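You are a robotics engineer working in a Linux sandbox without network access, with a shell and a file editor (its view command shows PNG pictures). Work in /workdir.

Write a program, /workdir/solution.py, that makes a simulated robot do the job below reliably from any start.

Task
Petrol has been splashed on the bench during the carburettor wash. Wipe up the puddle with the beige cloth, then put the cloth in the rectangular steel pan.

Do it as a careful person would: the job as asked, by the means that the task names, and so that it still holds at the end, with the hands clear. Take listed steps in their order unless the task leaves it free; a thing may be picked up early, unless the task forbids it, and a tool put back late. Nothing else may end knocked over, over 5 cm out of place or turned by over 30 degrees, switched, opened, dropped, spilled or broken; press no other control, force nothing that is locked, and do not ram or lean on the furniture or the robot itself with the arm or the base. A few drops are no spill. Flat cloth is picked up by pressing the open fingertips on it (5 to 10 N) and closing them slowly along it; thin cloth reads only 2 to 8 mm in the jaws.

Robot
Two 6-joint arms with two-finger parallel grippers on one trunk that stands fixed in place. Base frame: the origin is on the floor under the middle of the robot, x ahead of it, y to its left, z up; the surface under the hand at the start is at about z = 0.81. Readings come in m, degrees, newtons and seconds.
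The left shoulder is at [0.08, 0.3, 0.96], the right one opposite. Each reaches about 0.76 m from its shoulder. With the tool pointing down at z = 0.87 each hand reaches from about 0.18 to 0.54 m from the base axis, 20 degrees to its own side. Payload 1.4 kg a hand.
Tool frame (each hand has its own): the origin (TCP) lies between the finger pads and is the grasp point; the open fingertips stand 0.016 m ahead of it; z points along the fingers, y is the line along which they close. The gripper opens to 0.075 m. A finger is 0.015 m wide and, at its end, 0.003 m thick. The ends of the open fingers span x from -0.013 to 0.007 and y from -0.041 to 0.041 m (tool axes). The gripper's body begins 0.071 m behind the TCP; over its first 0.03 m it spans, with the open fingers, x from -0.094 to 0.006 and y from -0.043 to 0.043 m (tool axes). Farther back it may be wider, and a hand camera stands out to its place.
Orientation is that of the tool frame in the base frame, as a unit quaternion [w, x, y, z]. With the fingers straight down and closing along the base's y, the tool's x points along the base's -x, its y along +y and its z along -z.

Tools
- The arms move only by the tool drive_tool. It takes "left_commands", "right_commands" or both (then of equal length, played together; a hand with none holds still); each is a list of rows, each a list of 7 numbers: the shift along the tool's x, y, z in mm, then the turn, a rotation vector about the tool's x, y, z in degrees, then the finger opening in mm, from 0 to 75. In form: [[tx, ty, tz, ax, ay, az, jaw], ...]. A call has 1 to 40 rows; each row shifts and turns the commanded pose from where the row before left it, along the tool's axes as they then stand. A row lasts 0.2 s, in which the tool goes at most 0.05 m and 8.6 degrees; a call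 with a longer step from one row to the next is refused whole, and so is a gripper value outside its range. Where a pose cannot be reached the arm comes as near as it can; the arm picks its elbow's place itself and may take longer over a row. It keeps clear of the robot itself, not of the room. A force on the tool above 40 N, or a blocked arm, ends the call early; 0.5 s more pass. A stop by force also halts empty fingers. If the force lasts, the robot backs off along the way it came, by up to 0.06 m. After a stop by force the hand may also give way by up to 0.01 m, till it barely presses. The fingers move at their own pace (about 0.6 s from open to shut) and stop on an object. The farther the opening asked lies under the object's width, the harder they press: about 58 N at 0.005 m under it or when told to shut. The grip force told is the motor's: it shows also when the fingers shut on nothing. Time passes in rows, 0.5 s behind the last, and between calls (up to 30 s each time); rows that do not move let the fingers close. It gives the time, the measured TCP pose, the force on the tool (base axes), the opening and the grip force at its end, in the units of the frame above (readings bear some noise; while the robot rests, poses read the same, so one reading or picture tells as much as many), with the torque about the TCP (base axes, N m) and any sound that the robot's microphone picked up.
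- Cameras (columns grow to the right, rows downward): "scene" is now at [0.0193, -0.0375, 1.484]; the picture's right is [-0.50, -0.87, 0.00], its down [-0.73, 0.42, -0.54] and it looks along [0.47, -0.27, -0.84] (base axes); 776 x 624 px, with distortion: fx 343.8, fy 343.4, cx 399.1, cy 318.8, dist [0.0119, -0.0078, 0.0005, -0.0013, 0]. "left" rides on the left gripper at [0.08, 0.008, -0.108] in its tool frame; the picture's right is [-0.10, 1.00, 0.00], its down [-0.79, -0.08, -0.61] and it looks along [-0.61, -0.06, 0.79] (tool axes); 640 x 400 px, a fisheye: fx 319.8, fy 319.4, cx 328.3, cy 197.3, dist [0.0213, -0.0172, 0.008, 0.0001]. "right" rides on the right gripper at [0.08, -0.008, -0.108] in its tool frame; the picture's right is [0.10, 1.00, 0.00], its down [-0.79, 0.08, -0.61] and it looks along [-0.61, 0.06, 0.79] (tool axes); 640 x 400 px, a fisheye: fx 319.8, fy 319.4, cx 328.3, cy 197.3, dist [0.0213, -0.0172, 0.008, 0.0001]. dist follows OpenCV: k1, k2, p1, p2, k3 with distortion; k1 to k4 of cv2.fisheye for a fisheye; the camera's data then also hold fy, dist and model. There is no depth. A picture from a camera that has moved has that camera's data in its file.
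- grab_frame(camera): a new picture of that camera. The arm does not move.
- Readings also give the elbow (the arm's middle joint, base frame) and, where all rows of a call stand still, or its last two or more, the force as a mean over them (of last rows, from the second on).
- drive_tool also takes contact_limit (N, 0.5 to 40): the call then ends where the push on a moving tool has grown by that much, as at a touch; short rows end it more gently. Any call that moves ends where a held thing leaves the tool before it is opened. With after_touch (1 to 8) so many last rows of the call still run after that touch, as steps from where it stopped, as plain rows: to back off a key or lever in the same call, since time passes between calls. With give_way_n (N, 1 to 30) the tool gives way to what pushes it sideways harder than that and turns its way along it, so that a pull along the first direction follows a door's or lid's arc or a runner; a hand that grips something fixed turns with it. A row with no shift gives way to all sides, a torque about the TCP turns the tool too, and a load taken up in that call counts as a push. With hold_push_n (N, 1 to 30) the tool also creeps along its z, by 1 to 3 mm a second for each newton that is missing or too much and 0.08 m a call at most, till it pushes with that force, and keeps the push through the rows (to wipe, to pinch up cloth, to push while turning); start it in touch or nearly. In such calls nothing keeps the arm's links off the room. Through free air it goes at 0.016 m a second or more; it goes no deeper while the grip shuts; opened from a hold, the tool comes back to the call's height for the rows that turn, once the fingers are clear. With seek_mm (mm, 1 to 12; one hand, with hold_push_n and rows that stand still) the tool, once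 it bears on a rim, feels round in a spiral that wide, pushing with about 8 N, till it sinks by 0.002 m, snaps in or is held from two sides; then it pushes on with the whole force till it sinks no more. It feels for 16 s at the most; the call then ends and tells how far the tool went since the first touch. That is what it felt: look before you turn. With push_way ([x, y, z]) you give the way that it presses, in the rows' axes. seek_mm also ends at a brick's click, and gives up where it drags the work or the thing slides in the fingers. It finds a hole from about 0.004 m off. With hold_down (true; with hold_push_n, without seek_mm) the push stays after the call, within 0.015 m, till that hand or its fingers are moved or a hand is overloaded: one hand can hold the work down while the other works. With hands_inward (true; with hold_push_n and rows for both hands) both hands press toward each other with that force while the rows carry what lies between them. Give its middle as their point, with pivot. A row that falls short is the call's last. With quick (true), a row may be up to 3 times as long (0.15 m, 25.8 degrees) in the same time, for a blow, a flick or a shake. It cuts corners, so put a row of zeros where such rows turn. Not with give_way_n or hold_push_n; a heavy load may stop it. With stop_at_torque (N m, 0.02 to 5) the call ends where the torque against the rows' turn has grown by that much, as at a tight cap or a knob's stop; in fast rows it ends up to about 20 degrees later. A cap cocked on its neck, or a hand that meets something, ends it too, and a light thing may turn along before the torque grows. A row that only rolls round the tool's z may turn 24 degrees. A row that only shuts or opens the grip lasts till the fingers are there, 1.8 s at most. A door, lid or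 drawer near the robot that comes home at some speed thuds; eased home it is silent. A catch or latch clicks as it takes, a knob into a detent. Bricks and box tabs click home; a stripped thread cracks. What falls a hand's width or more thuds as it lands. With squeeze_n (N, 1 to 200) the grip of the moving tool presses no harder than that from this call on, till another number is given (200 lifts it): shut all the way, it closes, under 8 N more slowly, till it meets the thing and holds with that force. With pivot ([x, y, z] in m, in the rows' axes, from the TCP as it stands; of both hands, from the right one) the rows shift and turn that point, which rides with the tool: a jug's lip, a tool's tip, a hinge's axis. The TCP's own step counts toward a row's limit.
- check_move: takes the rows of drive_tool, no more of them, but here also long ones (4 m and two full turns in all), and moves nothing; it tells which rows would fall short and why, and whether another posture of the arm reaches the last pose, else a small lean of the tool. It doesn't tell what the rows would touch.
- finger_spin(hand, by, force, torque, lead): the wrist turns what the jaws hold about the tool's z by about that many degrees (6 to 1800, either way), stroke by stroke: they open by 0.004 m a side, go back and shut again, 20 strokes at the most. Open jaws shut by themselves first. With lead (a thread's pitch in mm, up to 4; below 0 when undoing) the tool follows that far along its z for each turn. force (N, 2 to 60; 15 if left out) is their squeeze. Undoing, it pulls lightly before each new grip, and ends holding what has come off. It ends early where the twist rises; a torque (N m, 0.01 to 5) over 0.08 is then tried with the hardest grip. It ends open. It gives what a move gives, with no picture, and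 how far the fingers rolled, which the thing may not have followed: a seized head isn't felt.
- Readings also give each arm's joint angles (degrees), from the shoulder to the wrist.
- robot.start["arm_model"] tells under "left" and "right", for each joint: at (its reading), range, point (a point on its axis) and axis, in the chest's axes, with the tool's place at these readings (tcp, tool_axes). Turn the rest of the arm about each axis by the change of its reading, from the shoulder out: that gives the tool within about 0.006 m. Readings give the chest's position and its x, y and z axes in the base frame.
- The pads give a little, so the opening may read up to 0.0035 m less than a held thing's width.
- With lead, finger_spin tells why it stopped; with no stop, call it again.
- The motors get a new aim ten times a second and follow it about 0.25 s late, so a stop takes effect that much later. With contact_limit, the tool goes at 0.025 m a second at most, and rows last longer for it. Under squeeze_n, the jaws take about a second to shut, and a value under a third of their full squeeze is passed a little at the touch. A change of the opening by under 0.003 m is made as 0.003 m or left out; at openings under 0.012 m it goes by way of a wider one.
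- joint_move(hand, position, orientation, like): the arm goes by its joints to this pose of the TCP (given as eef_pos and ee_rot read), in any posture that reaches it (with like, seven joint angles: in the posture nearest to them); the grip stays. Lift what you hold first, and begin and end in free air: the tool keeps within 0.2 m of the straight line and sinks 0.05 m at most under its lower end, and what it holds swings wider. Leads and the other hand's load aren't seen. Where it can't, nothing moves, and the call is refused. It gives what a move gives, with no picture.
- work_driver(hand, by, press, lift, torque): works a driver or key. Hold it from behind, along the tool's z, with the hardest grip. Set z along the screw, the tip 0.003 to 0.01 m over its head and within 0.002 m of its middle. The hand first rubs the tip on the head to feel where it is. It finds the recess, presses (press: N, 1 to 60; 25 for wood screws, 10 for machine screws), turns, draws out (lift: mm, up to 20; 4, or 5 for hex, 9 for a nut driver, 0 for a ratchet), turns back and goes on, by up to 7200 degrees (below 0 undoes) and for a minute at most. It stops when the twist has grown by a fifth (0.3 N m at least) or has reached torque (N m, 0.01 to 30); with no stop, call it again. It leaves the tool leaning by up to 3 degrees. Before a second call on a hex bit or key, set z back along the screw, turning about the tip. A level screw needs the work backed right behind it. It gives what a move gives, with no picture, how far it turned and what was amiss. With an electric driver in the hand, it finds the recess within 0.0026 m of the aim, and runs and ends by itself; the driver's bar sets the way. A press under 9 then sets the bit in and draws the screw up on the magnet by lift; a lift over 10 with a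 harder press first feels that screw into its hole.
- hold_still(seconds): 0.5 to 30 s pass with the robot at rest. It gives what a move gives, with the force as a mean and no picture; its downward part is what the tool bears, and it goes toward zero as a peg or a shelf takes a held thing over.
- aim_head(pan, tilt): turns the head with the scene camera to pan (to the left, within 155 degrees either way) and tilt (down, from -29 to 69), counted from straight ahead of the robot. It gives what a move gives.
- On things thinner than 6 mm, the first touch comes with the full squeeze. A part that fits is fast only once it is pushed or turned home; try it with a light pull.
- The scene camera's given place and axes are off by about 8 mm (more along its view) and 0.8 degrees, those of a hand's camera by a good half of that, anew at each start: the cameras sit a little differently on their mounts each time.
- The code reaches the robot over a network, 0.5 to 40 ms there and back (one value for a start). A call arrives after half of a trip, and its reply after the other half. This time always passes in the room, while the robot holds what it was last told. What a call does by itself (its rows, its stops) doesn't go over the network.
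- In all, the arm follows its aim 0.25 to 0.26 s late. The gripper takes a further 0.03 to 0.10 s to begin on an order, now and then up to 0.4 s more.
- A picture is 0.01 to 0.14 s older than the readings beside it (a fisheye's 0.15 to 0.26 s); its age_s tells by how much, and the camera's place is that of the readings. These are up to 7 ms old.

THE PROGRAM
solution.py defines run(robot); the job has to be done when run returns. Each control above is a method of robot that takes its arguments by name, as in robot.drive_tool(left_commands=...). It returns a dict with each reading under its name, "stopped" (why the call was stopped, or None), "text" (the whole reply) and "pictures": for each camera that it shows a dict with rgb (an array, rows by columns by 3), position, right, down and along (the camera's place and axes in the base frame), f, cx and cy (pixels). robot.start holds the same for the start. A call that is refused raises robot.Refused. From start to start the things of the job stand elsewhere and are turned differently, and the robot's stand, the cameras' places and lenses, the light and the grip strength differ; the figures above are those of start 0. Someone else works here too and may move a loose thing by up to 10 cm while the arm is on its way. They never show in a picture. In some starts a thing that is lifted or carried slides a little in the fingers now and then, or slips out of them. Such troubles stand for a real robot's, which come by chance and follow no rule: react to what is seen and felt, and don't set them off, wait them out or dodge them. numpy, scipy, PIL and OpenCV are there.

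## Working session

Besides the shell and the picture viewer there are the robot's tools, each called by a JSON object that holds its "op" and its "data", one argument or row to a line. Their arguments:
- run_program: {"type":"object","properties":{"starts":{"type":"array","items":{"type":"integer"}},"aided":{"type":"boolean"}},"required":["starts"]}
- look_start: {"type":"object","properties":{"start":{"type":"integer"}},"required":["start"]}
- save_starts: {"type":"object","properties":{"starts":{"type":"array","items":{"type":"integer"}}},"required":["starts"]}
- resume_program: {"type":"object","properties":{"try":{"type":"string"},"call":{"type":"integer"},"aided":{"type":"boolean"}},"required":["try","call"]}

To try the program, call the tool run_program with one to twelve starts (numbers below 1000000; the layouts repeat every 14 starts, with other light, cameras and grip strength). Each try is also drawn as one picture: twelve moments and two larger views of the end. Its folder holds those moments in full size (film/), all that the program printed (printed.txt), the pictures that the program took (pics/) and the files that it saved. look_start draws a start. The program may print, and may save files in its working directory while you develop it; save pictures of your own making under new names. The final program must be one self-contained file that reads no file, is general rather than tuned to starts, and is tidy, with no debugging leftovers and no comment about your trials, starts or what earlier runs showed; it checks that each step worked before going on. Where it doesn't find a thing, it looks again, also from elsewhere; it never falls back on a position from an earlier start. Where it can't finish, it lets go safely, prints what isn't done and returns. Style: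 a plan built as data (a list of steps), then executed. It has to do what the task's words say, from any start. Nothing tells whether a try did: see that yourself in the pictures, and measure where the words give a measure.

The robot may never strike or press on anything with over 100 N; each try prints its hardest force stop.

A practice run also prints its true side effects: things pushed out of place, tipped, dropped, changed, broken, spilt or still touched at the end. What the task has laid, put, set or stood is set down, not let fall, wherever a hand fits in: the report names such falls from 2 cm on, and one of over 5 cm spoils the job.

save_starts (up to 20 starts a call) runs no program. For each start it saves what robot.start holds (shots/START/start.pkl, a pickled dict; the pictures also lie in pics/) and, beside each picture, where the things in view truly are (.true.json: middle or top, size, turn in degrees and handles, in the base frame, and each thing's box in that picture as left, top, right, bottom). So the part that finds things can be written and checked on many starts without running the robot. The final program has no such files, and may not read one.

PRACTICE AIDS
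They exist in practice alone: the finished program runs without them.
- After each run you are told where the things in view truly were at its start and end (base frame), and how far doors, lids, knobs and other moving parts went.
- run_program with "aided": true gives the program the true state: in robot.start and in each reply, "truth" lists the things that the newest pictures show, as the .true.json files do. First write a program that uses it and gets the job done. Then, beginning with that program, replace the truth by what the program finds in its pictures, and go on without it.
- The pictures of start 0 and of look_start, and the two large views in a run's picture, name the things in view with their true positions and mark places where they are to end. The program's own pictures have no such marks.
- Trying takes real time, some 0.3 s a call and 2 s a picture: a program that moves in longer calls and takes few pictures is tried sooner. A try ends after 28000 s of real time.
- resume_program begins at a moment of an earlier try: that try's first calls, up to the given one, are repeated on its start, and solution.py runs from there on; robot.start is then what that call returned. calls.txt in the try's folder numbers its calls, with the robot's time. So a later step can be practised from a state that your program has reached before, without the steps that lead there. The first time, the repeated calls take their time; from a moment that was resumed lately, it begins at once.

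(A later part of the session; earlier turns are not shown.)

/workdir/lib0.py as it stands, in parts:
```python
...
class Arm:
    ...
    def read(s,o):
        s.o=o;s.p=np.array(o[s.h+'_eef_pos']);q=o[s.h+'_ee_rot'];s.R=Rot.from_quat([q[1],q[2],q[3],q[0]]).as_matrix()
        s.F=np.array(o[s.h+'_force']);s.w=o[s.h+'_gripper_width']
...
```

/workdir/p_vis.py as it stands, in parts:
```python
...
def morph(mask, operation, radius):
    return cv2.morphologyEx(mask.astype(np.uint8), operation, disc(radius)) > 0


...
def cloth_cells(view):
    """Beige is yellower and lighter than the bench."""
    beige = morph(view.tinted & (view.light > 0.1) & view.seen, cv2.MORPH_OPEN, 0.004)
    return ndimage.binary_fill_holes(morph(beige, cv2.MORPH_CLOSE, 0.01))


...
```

```bash
cd /workdir && cat build.sh && cat solution.py
```

```text
#!/bin/sh
cd /workdir; cat p_head.py p_vis.py p_mot.py p_job.py "$@" > solution.py; python3 -c "import ast;ast.parse(open('solution.py').read())"
"""Wipe the petrol puddle off the bench with the cloth, then put the cloth in the steel pan.

The head camera finds the things; the right arm does the work. Lengths are in metres and
angles in degrees, in the robot's base frame.
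"""
from collections import namedtuple

import cv2
import numpy as np
from scipy import ndimage
from scipy.spatial.transform import Rotation

# The bench and the things on it.
BENCH_Z = 0.81
PAN_LENGTH, PAN_WIDTH, PAN_HEIGHT = 0.26, 0.19, 0.06
RIM_Z = BENCH_Z + PAN_HEIGHT
FLAT_AREA = 0.075  # a cloth that covers less is crumpled
HEAP_Z = BENCH_Z + 0.025  # where a crumpled cloth's outline lies

# The robot.
ARM_ROOT = {"left": np.array([0.06, 0.3]), "right": np.array([0.06, -0.3])}
SHOULDER_OUT, SHOULDER_Z = 0.02, 0.96
UPPER_ARM, FOREARM = 0.264, 0.252
WRIST_IN_TOOL = np.array([-0.044, 0.0, -0.24])
CAMERA_IN_TOOL = np.array([0.08, 0.0, -0.108])
TIP_AHEAD = 0.016
JAW_OPEN = 75.0
PINCH_FORCE, WIPE_FORCE = 7.0, 5.0
WIPE_ROLL = 90.0  # keeps the hand's camera off the bench when the hand tilts

# The map of the bench: rows run along x, columns along y.
CELL = 0.002
MAP_X, MAP_Y = np.meshgrid(np.arange(0.08, 0.84, CELL), np.arange(-0.86, 0.44, CELL), indexing="ij")
MAP_XY = np.stack([MAP_X, MAP_Y], axis=-1)


# ---------------------------------------------------------------- seeing

Cloth = namedtuple("Cloth", "mask middle area")
Pan = namedtuple("Pan", "middle yaw score view")


def disc(radius):
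    size = 2 * int(round(radius / CELL)) + 1
    return cv2.getStructuringElement(cv2.MORPH_ELLIPSE, (size, size))


def morph(mask, operation, radius):
    return cv2.morphologyEx(mask.astype(np.uint8), operation, disc(radius)) > 0


def area_of(mask):
    return float(mask.sum()) * CELL ** 2


def largest_patch(mask):
    labels, count = ndimage.label(mask)
    if count == 0:
        return mask
    return labels == 1 + np.argmax(np.bincount(labels.ravel())[1:])


def tool_pose(readings, hand):
    w, x, y, z = readings[hand + "_ee_rot"]
    return np.array(readings[hand + "_eef_pos"]), Rotation.from_quat([x, y, z, w]).as_matrix()


def arm_spheres(readings):
    """Spheres (middle, radius) that enclose both arms."""
    spheres = []
    for hand, root in ARM_ROOT.items():
        tcp, axes = tool_pose(readings, hand)
        shoulder, elbow = np.append(root, SHOULDER_Z), np.array(readings[hand + "_elbow"])
        wrist, palm = tcp + axes @ WRIST_IN_TOOL, tcp + axes @ [-0.044, 0.0, -0.1]
        links = [(shoulder, elbow, 0.045, 0.065), (elbow, wrist, 0.065, 0.045), (wrist, palm, 0.065, 0.065),
                 (palm, tcp, 0.07, 0.045), (palm, tcp + axes @ CAMERA_IN_TOOL, 0.03, 0.03)]
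        for a, b, thick_a, thick_b in links:
            spheres += [(a + t * (b - a), thick_a + t * (thick_b - thick_a)) for t in np.linspace(0, 1, 7)]
    return spheres


class View:
    """A head-camera picture laid out on a level plane, with its colours taken relative to the bench."""

    def __init__(self, camera, spheres, height):
        rays = np.dstack([MAP_X, MAP_Y, np.full_like(MAP_X, height)]) - camera["position"]
        self.eye = np.array(camera["position"])
        self.rgb, self.seen = self.sample(camera, rays)
        rays /= np.linalg.norm(rays, axis=-1, keepdims=True)
        for middle, radius in spheres:
            offset = middle - self.eye
            self.seen &= rays @ offset < np.sqrt(max(offset @ offset - radius ** 2, 0.0))
        self.well_seen = morph(self.seen, cv2.MORPH_ERODE, 0.03)  # the arm is never quite where it is read
        self.shade = np.log(self.rgb.mean(axis=-1) + 8.0)
        red, green, blue = cv2.split(cv2.GaussianBlur(self.rgb, (0, 0), 0.004 / CELL) + 4.0)
        light = np.log((red + green + blue) / 3)
        yellow = np.log((red + green) / 2 / blue)
        redness = np.log(red / green)
        bench = self.seen & (MAP_X > 0.24) & (np.abs(MAP_Y + 0.15) < 0.4)
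        if bench.any():
            low, high = np.percentile(light[bench], [15, 65])
            bench &= (light >= low) & (light <= high)
            light, yellow, redness = (m - np.median(m[bench]) for m in (light, yellow, redness))
        self.light = light
        self.gaudy = morph((yellow > 0.3) | (redness > 0.15), cv2.MORPH_DILATE, 0.006)
        tinted = (yellow > np.where(light > 0.5, 0.03, 0.05)) & (np.abs(redness) < 0.08)
        # Overexposed cloth loses its tint; the white arm is lighter still, or lies next to its mask.
        bleached = (np.minimum(red, green) > 245.0) & (light > 0.5) & (light < 0.95) & self.well_seen
        self.tinted = (tinted | bleached) & ~self.gaudy

    @staticmethod
    def sample(camera, rays):
        """The picture's colour along each ray, and whether the ray lies in the picture."""
        depth = np.maximum(rays @ camera["along"], 1e-3)
        a, b = rays @ camera["right"] / depth, rays @ camera["down"] / depth
        k1, k2, p1, p2, k3 = camera["dist"]
        r2 = np.minimum(a * a + b * b, 4.0)
        stretch = 1 + r2 * (k1 + r2 * (k2 + r2 * k3))
        u = camera["cx"] + camera["f"] * (a * stretch + 2 * p1 * a * b + p2 * (r2 + 2 * a * a))
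        v = camera["cy"] + camera["fy"] * (b * stretch + p1 * (r2 + 2 * b * b) + 2 * p2 * a * b)
        rows, columns = camera["rgb"].shape[:2]
        inside = (r2 < 4.0) & (u > 2) & (u < columns - 3) & (v > 2) & (v < rows - 3)
        rgb = cv2.remap(np.asarray(camera["rgb"], np.float32), u.astype(np.float32), v.astype(np.float32),
                        cv2.INTER_CUBIC, borderMode=cv2.BORDER_REPLICATE)
        return np.clip(rgb, 0, 255), inside


def cloth_cells(view):
    """Beige is yellower and lighter than the bench."""
    beige = morph(view.tinted & (view.light > 0.1) & view.seen, cv2.MORPH_OPEN, 0.004)
    return ndimage.binary_fill_holes(morph(beige, cv2.MORPH_CLOSE, 0.01))


def find_cloth(view):
    mask = largest_patch(cloth_cells(view))
    if area_of(mask) < 0.004:
        return None
    return Cloth(mask, MAP_XY[mask].mean(axis=0), area_of(mask))


def cloth_has_moved(cloth, view):
    """Whether the cloth's outline, well away from the arm, differs from when it was found."""
    changed = morph((cloth_cells(view) ^ cloth.mask) & view.well_seen, cv2.MORPH_OPEN, 0.008)
    return area_of(changed & morph(cloth.mask, cv2.MORPH_DILATE, 0.12)) > 0.004


def bare_cells(view, clearance):
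    """The cells in view that lie clear of the cloth and of brightly coloured things."""
    return view.seen & ~morph(cloth_cells(view), cv2.MORPH_DILATE, clearance) & ~morph(view.gaudy, cv2.MORPH_DILATE, 0.01)


def local_mean(values, where):
    """For each cell, the mean over those of the chosen cells that lie within a few centimetres."""
    weights, blur = where.astype(np.float32), 0.04 / CELL
    return ndimage.gaussian_filter(values * weights, blur) / (ndimage.gaussian_filter(weights, blur) + 1e-6)


def find_petrol(view, region, least_area):
    """The wet cells in a region of bare bench, yellower and darker than those round them, or None."""
    around = local_mean(view.light, bare_cells(view, 0.01) & ~view.tinted)
    wet = view.tinted & (view.light < around - 0.12) & region
    wet = morph(morph(wet, cv2.MORPH_CLOSE, 0.004), cv2.MORPH_OPEN, 0.004)
    patch = largest_patch(wet)
    if area_of(patch) < least_area:
        return None
    return wet & morph(patch, cv2.MORPH_DILATE, 0.05)


def find_traces(before, after, puddle):
    """Spots too small to show a tint: darker than before the wipe, or wet then and no lighter now."""
    if np.linalg.norm(after.eye - before.eye) > 0.002:
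        return np.zeros_like(puddle)
    shown = bare_cells(before, 0.01) & bare_cells(after, 0.04)
    change = after.light - before.light
    change -= local_mean(change, shown & ~morph(puddle, cv2.MORPH_DILATE, 0.012))
    darker = morph(puddle, cv2.MORPH_DILATE, 0.06) & (change < -0.1)
    no_lighter = morph(puddle & before.tinted, cv2.MORPH_ERODE, 0.004) & (change < 0.15)
    return morph((darker | no_lighter) & shown, cv2.MORPH_OPEN, 0.002)


def pan_outline(pan, margin=0.0):
    """The cells within the pan's rim, grown by one margin or by one each for its length and width."""
    c, s = np.cos(np.radians(pan.yaw)), np.sin(np.radians(pan.yaw))
    offset = (MAP_XY - pan.middle) @ np.array([[c, -s], [s, c]])
    return np.all(np.abs(offset) < np.array([PAN_LENGTH, PAN_WIDTH]) / 2 + margin, axis=-1)


def overhang(cloth, pan):
    """The area of cloth that shows outside the pan; the far rim, which may hide some, counts as outside."""
    toward_eye = pan.view.eye[:2] - pan.middle
    nearer = pan._replace(middle=pan.middle + 0.01 * toward_eye / np.linalg.norm(toward_eye))
    return area_of(cloth.mask & ~pan_outline(nearer, 0.004))


def fit_pan(view, usable, around, spread, yaw):
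    """The best place within `spread` of `around` for a pan turned by `yaw`.

    The rim shows as four thin bright lines. Inside them, shifted toward the camera, the floor
    shows as a rectangle that is lighter than the walls. The camera's mounting error can make
    either side look a little longer or shorter.
    """
    c, s = np.cos(np.radians(yaw)), np.sin(np.radians(yaw))
    axes = np.array([[c, s], [-s, c]])
    radius = int((spread + PAN_LENGTH / 2 + 0.02) / CELL)
    warp = np.column_stack([axes.T, (around - MAP_XY[0, 0]) / CELL - radius * axes.sum(axis=0)])[::-1]
    image, known = (cv2.warpAffine(m, warp, (2 * radius + 1,) * 2, flags=cv2.INTER_LINEAR | cv2.WARP_INVERSE_MAP).T
                    for m in (view.shade, usable))
    steps = np.arange(-int(spread / CELL), int(spread / CELL) + 1)
    eye = axes @ (view.eye[:2] - around) / CELL
    shrink = (view.eye[2] - RIM_Z) / (view.eye[2] - BENCH_Z - 0.005)

    def lines(axis, stretch=1.0):
        """For each place along an axis, the rows of the two rim lines and of the two floor edges."""
        half = stretch * (PAN_LENGTH, PAN_WIDTH)[axis] / 2
        rim = [steps + side * (half - 0.003) / CELL for side in (-1, 1)]
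        floor = [eye[axis] + (steps + side * (half - 0.016) / CELL - eye[axis]) * shrink for side in (-1, 1)]
        return np.rint(radius + np.array([*rim, *np.clip(floor, *rim)])).astype(int)

    def means(evidence, hidden, start, end):
        """Mean evidence on each row between the two ends, leaving out the round corners."""
        evidence = cv2.dilate(np.where(hidden, 0.2, evidence).astype(np.float32), np.ones((3, 1), np.uint8))
        total = np.cumsum(evidence, axis=1)
        return (total[:, end - 6] - total[:, start + 6]) / np.maximum(end - start - 12, 1).astype(np.float32)

    score = 0.0
    for axis in (0, 1):
        smooth = cv2.GaussianBlur(np.ascontiguousarray(image.T if axis else image), (0, 0), sigmaX=3.0, sigmaY=0.7)
        hidden, ends = (known.T if axis else known) < 0.99, lines(1 - axis)
        up, down = np.roll(smooth, 2, axis=0), np.roll(smooth, -2, axis=0)
        ridge = means(np.tanh((smooth - (up + down) / 2) / 0.04), hidden, *ends[:2])
        rise = means(np.tanh((down - np.roll(up, 1, axis=0)) / 0.15), hidden, *ends[2:])
        fall = means(np.tanh((up - np.roll(down, -1, axis=0)) / 0.15), hidden, *ends[2:])
        fit = np.max([sum(evidence[rows] for evidence, rows in zip((ridge, ridge, rise, fall), lines(axis, stretch)))
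                      for stretch in np.linspace(0.94, 1.06, 5)], axis=0) / 8
        score = score + (fit.T if axis else fit)
    best = np.unravel_index(np.argmax(score), score.shape)
    return Pan(around + CELL * steps[list(best)] @ axes, float(yaw), float(score[best]), view)


def find_pan(view, around, spread):
    """The best fit of the pan in a view laid out at rim height."""
    usable = (view.seen & ~morph(cloth_cells(view), cv2.MORPH_DILATE, 0.006)).astype(np.float32)
    rough = max((fit_pan(view, usable, around, spread, yaw) for yaw in range(0, 180, 3)),
                key=lambda pan: pan.score)
    return max((fit_pan(view, usable, rough.middle, 0.01, rough.yaw + turn) for turn in range(-2, 3)),
               key=lambda pan: pan.score)


def pan_has_moved(pan, view):
    """Whether the pan's edges, where no arm or cloth hides them, differ from when it was found."""
    hidden = np.any([v.tinted | v.gaudy | ~v.seen for v in (pan.view, view)], axis=0)
    shown = pan_outline(pan, 0.01) & ~morph(hidden, cv2.MORPH_DILATE, 0.012)
    if area_of(shown) < 0.002:
        return False
    edges = [cv2.GaussianBlur(v.shade, (0, 0), 1.0) - cv2.GaussianBlur(v.shade, (0, 0), 3.0) for v in (pan.view, view)]
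    return np.corrcoef([np.tanh(edge[shown] / 0.03) for edge in edges])[0, 1] < 0.55

# ---------------------------------------------------------------- moving

class Setback(Exception):
    """A step didn't work out; the plan goes on from the first step that isn't done."""


def polar(point, hand="right"):
    """A point's bearing and distance from an arm's root."""
    x, y = np.asarray(point)[:2] - ARM_ROOT[hand]
    return np.degrees(np.arctan2(y, x)), np.hypot(x, y)


def from_polar(bearing, distance, hand="right"):
    return ARM_ROOT[hand] + distance * np.array([np.cos(np.radians(bearing)), np.sin(np.radians(bearing))])


def tool_axes(bearing, tilt, roll):
    """Fingers down, tilted away from the shoulder along the bearing, then rolled about themselves."""
    return Rotation.from_euler("ZYZ", [bearing, 180.0 - tilt, roll], degrees=True).as_matrix()


def least_tilt(distance, z, roll):
    """The smallest tilt at which neither the elbow nor the wrist is at the end of its range."""
    for tilt in range(80):
        wrist = np.array([distance, 0.0, z - SHOULDER_Z]) + tool_axes(0.0, tilt, roll) @ WRIST_IN_TOOL
        out = np.hypot(wrist[0], wrist[1]) - SHOULDER_OUT
        span = np.hypot(out, wrist[2])
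        if span < UPPER_ARM + FOREARM - 0.016:
            bend = np.arccos(np.clip((span ** 2 + FOREARM ** 2 - UPPER_ARM ** 2) / (2 * span * FOREARM), -1, 1))
            if np.degrees(np.arctan2(out, wrist[2]) + bend) + tilt > 90.0:
                return float(tilt)
    return 80.0


class Arm:
    """Drives one arm to places in the base frame and keeps track of its commanded pose."""

    def __init__(self, robot, hand, readings):
        self.robot, self.hand, self.readings = robot, hand, readings
        self.aim, self.aim_axes = tool_pose(readings, hand)
        self.adrift = False  # whether a stop or a push has shifted the commanded pose
        self.roll, self.lean = 0.0, 0.0
        self.jaw = JAW_OPEN if self.opening > 0.03 else 0.0

    @property
    def position(self):
        return np.array(self.readings[self.hand + "_eef_pos"])

    @property
    def opening(self):
        return self.readings[self.hand + "_gripper_width"]

    def drive(self, rows, **options):
        """Play rows; return why they were stopped, or None."""
        for first in range(0, len(rows), 40):
            reply = self.robot.drive_tool(**{self.hand + "_commands": rows[first:first + 40]}, **options)
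< truncated lines 317-357 >
... self.roll, self.lean in np.linspace(old, new, count + 1)[1:]:
                tilt = max(self.lean, least_tilt(distance, z, self.roll))
                rows += self.rows_to(np.append(from_polar(bearing, distance, self.hand), z),
                                     tool_axes(bearing, tilt, self.roll), step)
        return self.drive(rows, **options)

    def move(self, xy, z, **how):
        """Go to a place through free air, and make sure that the hand got there."""
        goal = np.append(xy, z)
        for _ in range(2):
            if self.adrift:
                self.anchor()
            stopped = self.follow([goal], **how)
            if stopped:
                raise Setback(stopped)
            if not self.adrift:
                break
        if np.linalg.norm(self.position - goal) > 0.035:
            raise Setback("the hand fell short of its place")

    def rise(self, z):
        """Lift straight up to a height, taking back any push first."""
        if self.adrift and self.position[2] < RIM_Z + 0.08:
            self.follow([self.aim + [0.0, 0.0, 0.09]], step=0.015)
        if self.position[2] < z - 0.03:
            self.move(self.position[:2], z)

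    def touch_down(self, z, force):
        """Sink straight toward a height till the hand meets something."""
        self.drive(self.rows_to(np.append(self.aim[:2], z), self.aim_axes, 0.004), contact_limit=force)

    def push(self, force):
        """Options that keep the hand pushing straight down."""
        return {"hold_push_n": force, "push_way": [float(value) for value in -self.aim_axes[2]]}

    def set_jaw(self, openings, **options):
        """One still row for each opening, in mm."""
        self.jaw = float(openings[-1])
        return self.drive([[0.0] * 6 + [float(opening)] for opening in openings], **options)



# ---------------------------------------------------------------- the job

HEAD_AIMS = [(-25.0, 60.0), (-50.0, 55.0), (0.0, 62.0)]
# Places for a hand, as bearing and distance from its arm's root.
LEFT_REST = (35.0, 0.2)
OVER_BENCH = (15.0, 0.34)
DRAWN_IN = (45.0, 0.4)
EMPTY_LOOKOUTS = [(-68.0, 0.29), (-30.0, 0.25), (50.0, 0.36)]
LADEN_LOOKOUTS = [OVER_BENCH, (-5.0, 0.32), DRAWN_IN]
CLEAR_Z = 1.08
REACHABLE = (np.linalg.norm(MAP_XY - ARM_ROOT["right"], axis=-1) < 0.7) & (MAP_X > 0.2) & (MAP_Y > -0.72)


def roll_toward(heading, point):
    """The roll that sets the hand's long side along a heading, so that the fingers close across it."""
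    return (polar(point)[0] - heading + 90.0) % 180.0 - 90.0


def grasp_point(cloth, pan, missed):
    """The spot nearest the cloth's middle that is well on the cloth, clear of the pan's walls and untried."""
    allowed = REACHABLE & (pan_outline(pan, (-0.07, -0.045)) | ~pan_outline(pan, 0.06))
    depth = ndimage.distance_transform_edt(cloth.mask) * CELL * allowed
    for spot in missed[-2:]:
        depth[np.linalg.norm(MAP_XY - spot, axis=-1) < 0.025] *= 0.1
    if depth.max() == 0.0:
        raise Setback("no part of the cloth can be gripped")
    spots = MAP_XY[depth >= min(0.035, 0.7 * depth.max())]
    return spots[np.argmin(np.linalg.norm(spots - cloth.middle, axis=1))]


def wiping_path(wet):
    """To and fro along y, in lanes that cover the wet cells, with a run-in from the dry bench."""
    (near, right), (far, left) = MAP_XY[wet].min(axis=0), MAP_XY[wet].max(axis=0)
    ends = [right - 0.025, left + 0.03]
    path = []
    for lane, x in enumerate(np.linspace(near, far - 0.015, max(3, int(np.ceil((far - near) / 0.04))))):
        path += [np.array([x, y]) for y in (ends[::-1] if lane % 2 else ends)]
    path[0] = path[0] - [0.0, 0.07]
    return [from_polar(bearing, min(distance, 0.67)) for bearing, distance in map(polar, path)]


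class Job:
    """What is known of the job so far, and the actions that make up its steps."""

    def __init__(self, robot):
        self.robot = robot
        self.readings = dict(robot.start)
        self.left, self.arm = (Arm(robot, hand, self.readings) for hand in ("left", "right"))
        self.head = None
        self.pan = None
        self.puddle = self.wet = None  # the cells that were ever wet, and those that still are
        self.unwiped = None  # the view in which the puddle was found
        self.missed = []  # where the fingers failed to get the cloth
        self.doubted = {}  # where things stood when they last seemed to have moved
        self.hang = 0.25  # how far the cloth hangs below the hand
        self.parked = self.gripped = self.dry = self.stowed = False

    # Looking.

    def look(self):
        """Take a picture; return a function that lays it out at a given height."""
        camera = self.robot.grab_frame(camera="scene")["pictures"]["scene"]
        spheres = arm_spheres(self.readings)
        return lambda height: View(camera, spheres, height)

    def search(self, what, find):
        """Look with the arm and the head in one place after another till `find` makes something of a picture."""
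        laden = self.holding()
        self.arm.rise(CLEAR_Z)
        for lookout in LADEN_LOOKOUTS if laden else EMPTY_LOOKOUTS:
            self.arm.move(from_polar(*lookout), self.carry_height() if laden else CLEAR_Z,
                          lean=15.0, roll=self.arm.roll if laden else 0.0)
            for aim in HEAD_AIMS:
                if aim != self.head:
                    self.readings.update(self.robot.aim_head(pan=aim[0], tilt=aim[1]))
                    self.head = aim
                found = find(self.look())
                if found is not None:
                    return found
        raise Setback(f"{what} is not to be seen")

    def spot_pan(self, picture):
        """The pan where it stood if nothing has changed there, else near that place or anywhere in reach."""
        view = picture(RIM_Z)
        if self.pan is not None:
            stayed = not pan_has_moved(self.pan, view)
            if stayed and self.pan.score > 0.8:
                return self.pan
            pan = find_pan(view, self.pan.middle, 0.13)
            if stayed and pan.score < self.pan.score + 0.03:
                return self.pan
            if pan.score > 0.62:
                return pan
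        pan = find_pan(view, from_polar(0.0, 0.34), 0.36)
        return pan if pan.score > 0.74 and polar(pan.middle)[1] < 0.65 else None

    def spot_petrol(self, view, region, least_area):
        """Keep well away from a hanging cloth, whose shaded folds look like petrol."""
        return find_petrol(view, region & bare_cells(view, 0.04 if self.holding() else 0.01), least_area)

    def doubt(self, what, place):
        """Break off for a fresh look at a thing, unless such a look has just found it in the same place."""
        if np.linalg.norm(place - self.doubted.pop(what, np.inf)) > 0.01:
            self.doubted[what] = place
            raise Setback(f"{what} seems to have been moved")

    # The state of the hand.

    def holding(self):
        return self.gripped and self.arm.opening > 0.001

    def need_cloth(self):
        if not self.holding():
            raise Setback("the cloth has slipped out of the fingers")

    def carry_height(self):
        return float(np.clip(RIM_Z + self.hang + 0.03, CLEAR_Z, 1.26))

    def press_down(self, force, highest):
        """Bring the fingertips down on what lies below them, and press till they sink no more."""
        self.arm.touch_down(BENCH_Z, 5.0)
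        for _ in range(8):
            before = self.arm.position[2]
            self.arm.set_jaw([self.arm.jaw] * 6, **self.arm.push(force))
            if before - self.arm.position[2] < 0.006:
                break
        if self.arm.position[2] > highest:
            raise Setback("the hand came down on something above the bench")

    # The steps.

    def park_left_arm(self):
        self.left.rise(0.99)
        self.left.move(from_polar(*LEFT_REST, "left"), 1.0)
        self.parked = True

    def find_puddle(self):
        def spot(picture):
            self.pan = self.spot_pan(picture) or self.pan
            region = REACHABLE if self.pan is None else REACHABLE & ~pan_outline(self.pan, 0.04)
            self.unwiped = picture(BENCH_Z)
            return self.spot_petrol(self.unwiped, region, 0.001)

        self.puddle = self.wet = self.search("the puddle", spot)

    def pick_up_cloth(self):
        def spot(picture):
            pan, cloth = self.spot_pan(picture), find_cloth(picture(BENCH_Z))
            if cloth is not None and cloth.area < FLAT_AREA:
                cloth = find_cloth(picture(HEAP_Z))
            return None if cloth is None or pan is None else (cloth, pan)

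        self.gripped = False
        cloth, self.pan = self.search("the cloth or the pan", spot)
        flat = cloth.area >= FLAT_AREA
        point = grasp_point(cloth, self.pan, self.missed)
        in_pan = np.linalg.norm(point - self.pan.middle) < PAN_WIDTH / 2
        self.missed.append(point)
        self.arm.jaw = JAW_OPEN
        self.arm.move(point, CLEAR_Z, lean=0.0 if flat else 12.0,
                      roll=roll_toward(self.pan.yaw + 90.0, point) if in_pan else 0.0)
        self.arm.move(point, BENCH_Z + 0.05 if flat else RIM_Z + 0.05)
        if cloth_has_moved(cloth, self.look()(BENCH_Z if flat else HEAP_Z)):
            self.doubt("the cloth", cloth.middle)
        self.press_down(PINCH_FORCE, RIM_Z + (0.035 if in_pan else 0.008))
        self.arm.set_jaw([66, 57, 48, 40, 32, 24, 16, 8, 0, 0], **self.arm.push(PINCH_FORCE))
        self.gripped = True
        self.hang = np.linalg.norm(MAP_XY[cloth.mask] - point, axis=1).max() + 0.015 if flat else 0.36
        if self.holding():
            self.arm.rise(CLEAR_Z)
        if not self.holding():
            raise Setback("the fingers didn't get the cloth")
        self.missed.clear()

    def wipe(self):
        path = wiping_path(self.wet)
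        lean = max(least_tilt(polar(point)[1], BENCH_Z + TIP_AHEAD, WIPE_ROLL) for point in path)
        self.arm.rise(self.carry_height())
        self.arm.move(from_polar(*OVER_BENCH), self.carry_height(), roll=WIPE_ROLL, lean=lean)
        self.need_cloth()
        self.arm.move(path[0], BENCH_Z + 0.08)
        self.press_down(WIPE_FORCE, RIM_Z + 0.025)
        self.need_cloth()
        z = self.arm.aim[2]
        self.arm.follow([np.append(point, z) for point in path[1:]], step=0.018, **self.arm.push(WIPE_FORCE))
        self.arm.rise(BENCH_Z + 0.1)
        self.arm.move(from_polar(*DRAWN_IN), CLEAR_Z)
        self.check_bench()

    def check_bench(self):
        def spot(picture):
            view = picture(BENCH_Z)
            if area_of(self.puddle & bare_cells(view, 0.04)) < 0.95 * area_of(self.puddle):
                return None
            traces = find_traces(self.unwiped, view, self.puddle)
            petrol = self.spot_petrol(view, morph(self.puddle, cv2.MORPH_DILATE, 0.1), 0.0001)
            return traces if petrol is None else traces | petrol

        self.need_cloth()
        wet = self.search("the wiped place", spot)
        if area_of(wet) > 0.00005:
            self.puddle, self.wet = self.puddle | wet, wet
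            raise Setback(f"{1e4 * area_of(wet):.1f} square cm are still wet")
        self.dry = True

    def hover_over_pan(self):
        """Hang the cloth over the pan's middle, following the pan if it has been moved."""
        self.arm.rise(self.carry_height())
        for _ in range(4):
            old = self.pan
            self.arm.move(old.middle, self.carry_height(), lean=8.0, roll=roll_toward(old.yaw, old.middle))
            self.need_cloth()
            self.pan = self.spot_pan(self.look()) or self.search("the pan", self.spot_pan)
            if self.pan is old and np.linalg.norm(self.arm.position[:2] - old.middle) < 0.04:
                return
        raise Setback("the pan is not where it was seen")

    def put_cloth_in_pan(self):
        self.hover_over_pan()
        self.arm.move(self.pan.middle, RIM_Z + 0.06, step=0.02)
        if pan_has_moved(self.pan, self.look()(RIM_Z)):
            self.doubt("the pan", self.pan.middle)
        self.set_cloth_down()
        self.check_pan()

    def set_cloth_down(self):
        self.arm.touch_down(BENCH_Z + TIP_AHEAD + 0.015, 8.0)
        if self.arm.position[2] > RIM_Z + 0.01:
            self.press_down(3.0, RIM_Z + 0.02)
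        self.arm.set_jaw([45.0, 45.0])
        self.gripped = False
        self.arm.rise(CLEAR_Z)

    def check_pan(self):
        def spot(picture):
            pan, cloth = self.spot_pan(picture), find_cloth(picture(RIM_Z))
            return None if pan is None or cloth is None else (cloth, pan)

        cloth, self.pan = self.search("the cloth or the pan", spot)
        outside = overhang(cloth, self.pan)
        if outside > 0.0007:
            raise Setback(f"{1e4 * outside:.0f} square cm of the cloth lie outside the pan")
        self.stowed = True

    def let_go(self):
        """Leave the cloth lying and the hand clear."""
        self.arm.rise(CLEAR_Z)
        if self.holding():
            self.arm.rise(self.carry_height())
            self.arm.move(from_polar(*OVER_BENCH), self.carry_height(), roll=0.0, lean=0.0)
            self.arm.move(from_polar(*OVER_BENCH), RIM_Z + 0.06)
            self.set_cloth_down()


# ---------------------------------------------------------------- the plan

# The first step that isn't done comes next. Once its tries are used up, an essential step
# ends the job and any other is passed over.
Step = namedtuple("Step", "name action is_done tries essential")

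PLAN = [
    Step("move the left arm out of the way", Job.park_left_arm, lambda job: job.parked, 2, False),
    Step("find the puddle", Job.find_puddle, lambda job: job.puddle is not None, 1, False),
    Step("pick up the cloth", Job.pick_up_cloth, lambda job: job.holding() or job.stowed, 10, True),
    Step("find the puddle under the cloth", Job.find_puddle, lambda job: job.puddle is not None, 2, True),
    Step("wipe up the puddle", Job.wipe, lambda job: job.dry, 6, False),
    Step("put the cloth in the pan", Job.put_cloth_in_pan, lambda job: job.stowed, 6, True),
]


def run(robot):
    job = Job(robot)
    tries = {step.name: 0 for step in PLAN}
    while True:
        step = next((step for step in PLAN
                     if not step.is_done(job) and (step.essential or tries[step.name] < step.tries)), None)
        if step is None or tries[step.name] >= step.tries:
            break
        tries[step.name] += 1
        try:
            step.action(job)
        except (Setback, robot.Refused) as why:
            print(f"{step.name}: {why}")
    if job.dry and job.stowed:
        print("Done: the puddle is wiped up and the cloth lies in the pan.")
        return
    left_over = [step.name for step in PLAN if not step.is_done(job)]
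    try:
        job.let_go()
    except (Setback, robot.Refused) as why:
        print(f"let go: {why}")
    print("Not done: " + "; ".join(left_over))
```

```bash
cd /workdir && sed -n 305,362p solution.py; awk 'length>120{print FILENAME": "FNR": "length}' solution.py; tail -c 200 p_mot.py | cat -A | tail -6; tail -c 100 p_vis.py | cat -A | tail -3; head -3 p_mot.py | cat -A; head -3 p_job.py | cat -A
```

```text
    @property
    def opening(self):
        return self.readings[self.hand + "_gripper_width"]

    def drive(self, rows, **options):
        """Play rows; return why they were stopped, or None."""
        for first in range(0, len(rows), 40):
            reply = self.robot.drive_tool(**{self.hand + "_commands": rows[first:first + 40]}, **options)
            self.readings.update(reply)
            cut_short = reply["stopped"] or "out of reach" in reply["text"]
            if cut_short:
                break
        if cut_short or options:
            self.aim, self.adrift = self.position, True
        return reply["stopped"]

    def anchor(self):
        """In free air, command the present pose outright, so that the commanded pose is known again."""
        self.aim, self.aim_axes = tool_pose(self.readings, self.hand)
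        try:
            self.readings.update(self.robot.joint_move(
                hand=self.hand, position=self.aim.tolist(), orientation=list(self.readings[self.hand + "_ee_rot"]),
                like=list(self.readings[self.hand + "_joint angles"])))
            self.adrift = False
        except self.robot.Refused as why:
            print(f"going on from the measured pose: {why}")

    def rows_to(self, position, axes, step):
        """Rows that take the commanded pose straight to a new one."""
        shift = position - self.aim
        turn = Rotation.from_matrix(self.aim_axes.T @ axes).as_rotvec()
        count = int(np.ceil(max(np.linalg.norm(shift) / (1.4 * step), np.degrees(np.linalg.norm(turn)) / 8.0, 1)))
        rows = []
        for _ in range(count):
            row = [*(1000 * shift @ self.aim_axes / count), *np.degrees(turn / count), self.jaw]
            rows.append([float(value) for value in row])
            self.aim_axes = self.aim_axes @ Rotation.from_rotvec(turn / count).as_matrix()
        self.aim = position
        return rows

    def follow(self, points, roll=None, lean=None, step=0.03, **options):
        """Swing round the shoulder through (x, y, z) points, tilting by `lean` or as reach demands."""
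        roll, lean = self.roll if roll is None else roll, self.lean if lean is None else lean
        rows = []
        for point in points:
            old = np.array([*polar(self.aim, self.hand), self.aim[2], self.roll, self.lean])
            new = np.array([*polar(point, self.hand), point[2], roll, lean])
            count = int(np.ceil(max(np.linalg.norm(point - self.aim) / step, np.abs(new - old)[[0, 3, 4]].max() / 6, 1)))
            for bearing, distance, z, self.roll, self.lean in np.linspace(old, new, count + 1)[1:]:
                tilt = max(self.lean, least_tilt(distance, z, self.roll))
                rows += self.rows_to(np.append(from_polar(bearing, distance, self.hand), z),
                                     tool_axes(bearing, tilt, self.roll), step)
        return self.drive(rows, **options)

    def move(self, xy, z, **how):
        """Go to a place through free air, and make sure that the hand got there."""
        goal = np.append(xy, z)
solution.py: 149: 122
solution.py: 353: 121
, **options):$
        """One still row for each opening, in mm."""$
        self.jaw = float(openings[-1])$
        return self.drive([[0.0] * 6 + [float(opening)] for opening in openings], **options)$
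$
n.view, view)]$
    return np.corrcoef([np.tanh(edge[shown] / 0.03) for edge in edges])[0, 1] < 0.55$
$
# ---------------------------------------------------------------- moving$
$
$
$
# ---------------------------------------------------------------- the job$
```

```bash
cd /workdir && python3 - <<'E'
import re
def sub(fn, old, new):
    s = open(fn).read()
    assert s.count(old) == 1, (fn, old, s.count(old))
    open(fn, 'w').write(s.replace(old, new))

sub('p_vis.py',
"    return view.seen & ~morph(cloth_cells(view), cv2.MORPH_DILATE, clearance) & ~morph(view.gaudy, cv2.MORPH_DILATE, 0.01)\n",
"    covered = morph(cloth_cells(view), cv2.MORPH_DILATE, clearance) | morph(view.gaudy, cv2.MORPH_DILATE, 0.01)\n"
"    return view.seen & ~covered\n")
sub('p_mot.py',
"            count = int(np.ceil(max(np.linalg.norm(point - self.aim) / step, np.abs(new - old)[[0, 3, 4]].max() / 6, 1)))\n",
"            turn = np.abs(new - old)[[0, 3, 4]].max()\n"
"            count = int(np.ceil(max(np.linalg.norm(point - self.aim) / step, turn / 6.0, 1)))\n")
sub('p_job.py', "# where the fingers failed to get the cloth", "# grip spots that were tried in vain")
s = open('p_mot.py').read()
open('p_mot.py', 'w').write('\n' + s.strip('\n') + '\n')
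E
./build.sh; awk 'length>120{print FILENAME": "FNR": "length}' solution.py; grep -n -B3 -A2 '^# -----' solution.py; python3 -m pyflakes solution.py 2>&1 | head; wc -l solution.py; md5sum solution.py
```

```text
34-MAP_XY = np.stack([MAP_X, MAP_Y], axis=-1)
35-
36-
37:# ---------------------------------------------------------------- seeing
38-
39-Cloth = namedtuple("Cloth", "mask middle area")
--
256-    edges = [cv2.GaussianBlur(v.shade, (0, 0), 1.0) - cv2.GaussianBlur(v.shade, (0, 0), 3.0) for v in (pan.view, view)]
257-    return np.corrcoef([np.tanh(edge[shown] / 0.03) for edge in edges])[0, 1] < 0.55
258-
259:# ---------------------------------------------------------------- moving
260-
261-class Setback(Exception):
--
394-        return self.drive([[0.0] * 6 + [float(opening)] for opening in openings], **options)
395-
396-
397:# ---------------------------------------------------------------- the job
398-
399-HEAD_AIMS = [(-25.0, 60.0), (-50.0, 55.0), (0.0, 62.0)]
--
648-            self.set_cloth_down()
649-
650-
651:# ---------------------------------------------------------------- the plan
652-
653-# The first step that isn't done comes next. Once its tries are used up, an essential step
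python3.13: No module named pyflakes
688 solution.py
f4bbcde03589c8c14bc14f27605b5c54  solution.py
```

```bash
cd /workdir && python3 - <<'E'
s = open('p_mot.py').read()
open('p_mot.py', 'w').write('\n\n' + s.strip('\n') + '\n')
E
./build.sh; sed -n 255,263p solution.py; md5sum solution.py; cp solution.py solution_clean_v1.py
```

```text
        return False
    edges = [cv2.GaussianBlur(v.shade, (0, 0), 1.0) - cv2.GaussianBlur(v.shade, (0, 0), 3.0) for v in (pan.view, view)]
    return np.corrcoef([np.tanh(edge[shown] / 0.03) for edge in edges])[0, 1] < 0.55


# ---------------------------------------------------------------- moving

class Setback(Exception):
    """A step didn't work out; the plan goes on from the first step that isn't done."""
ecda405fe55930e068632eda6bb04f76  solution.py
```

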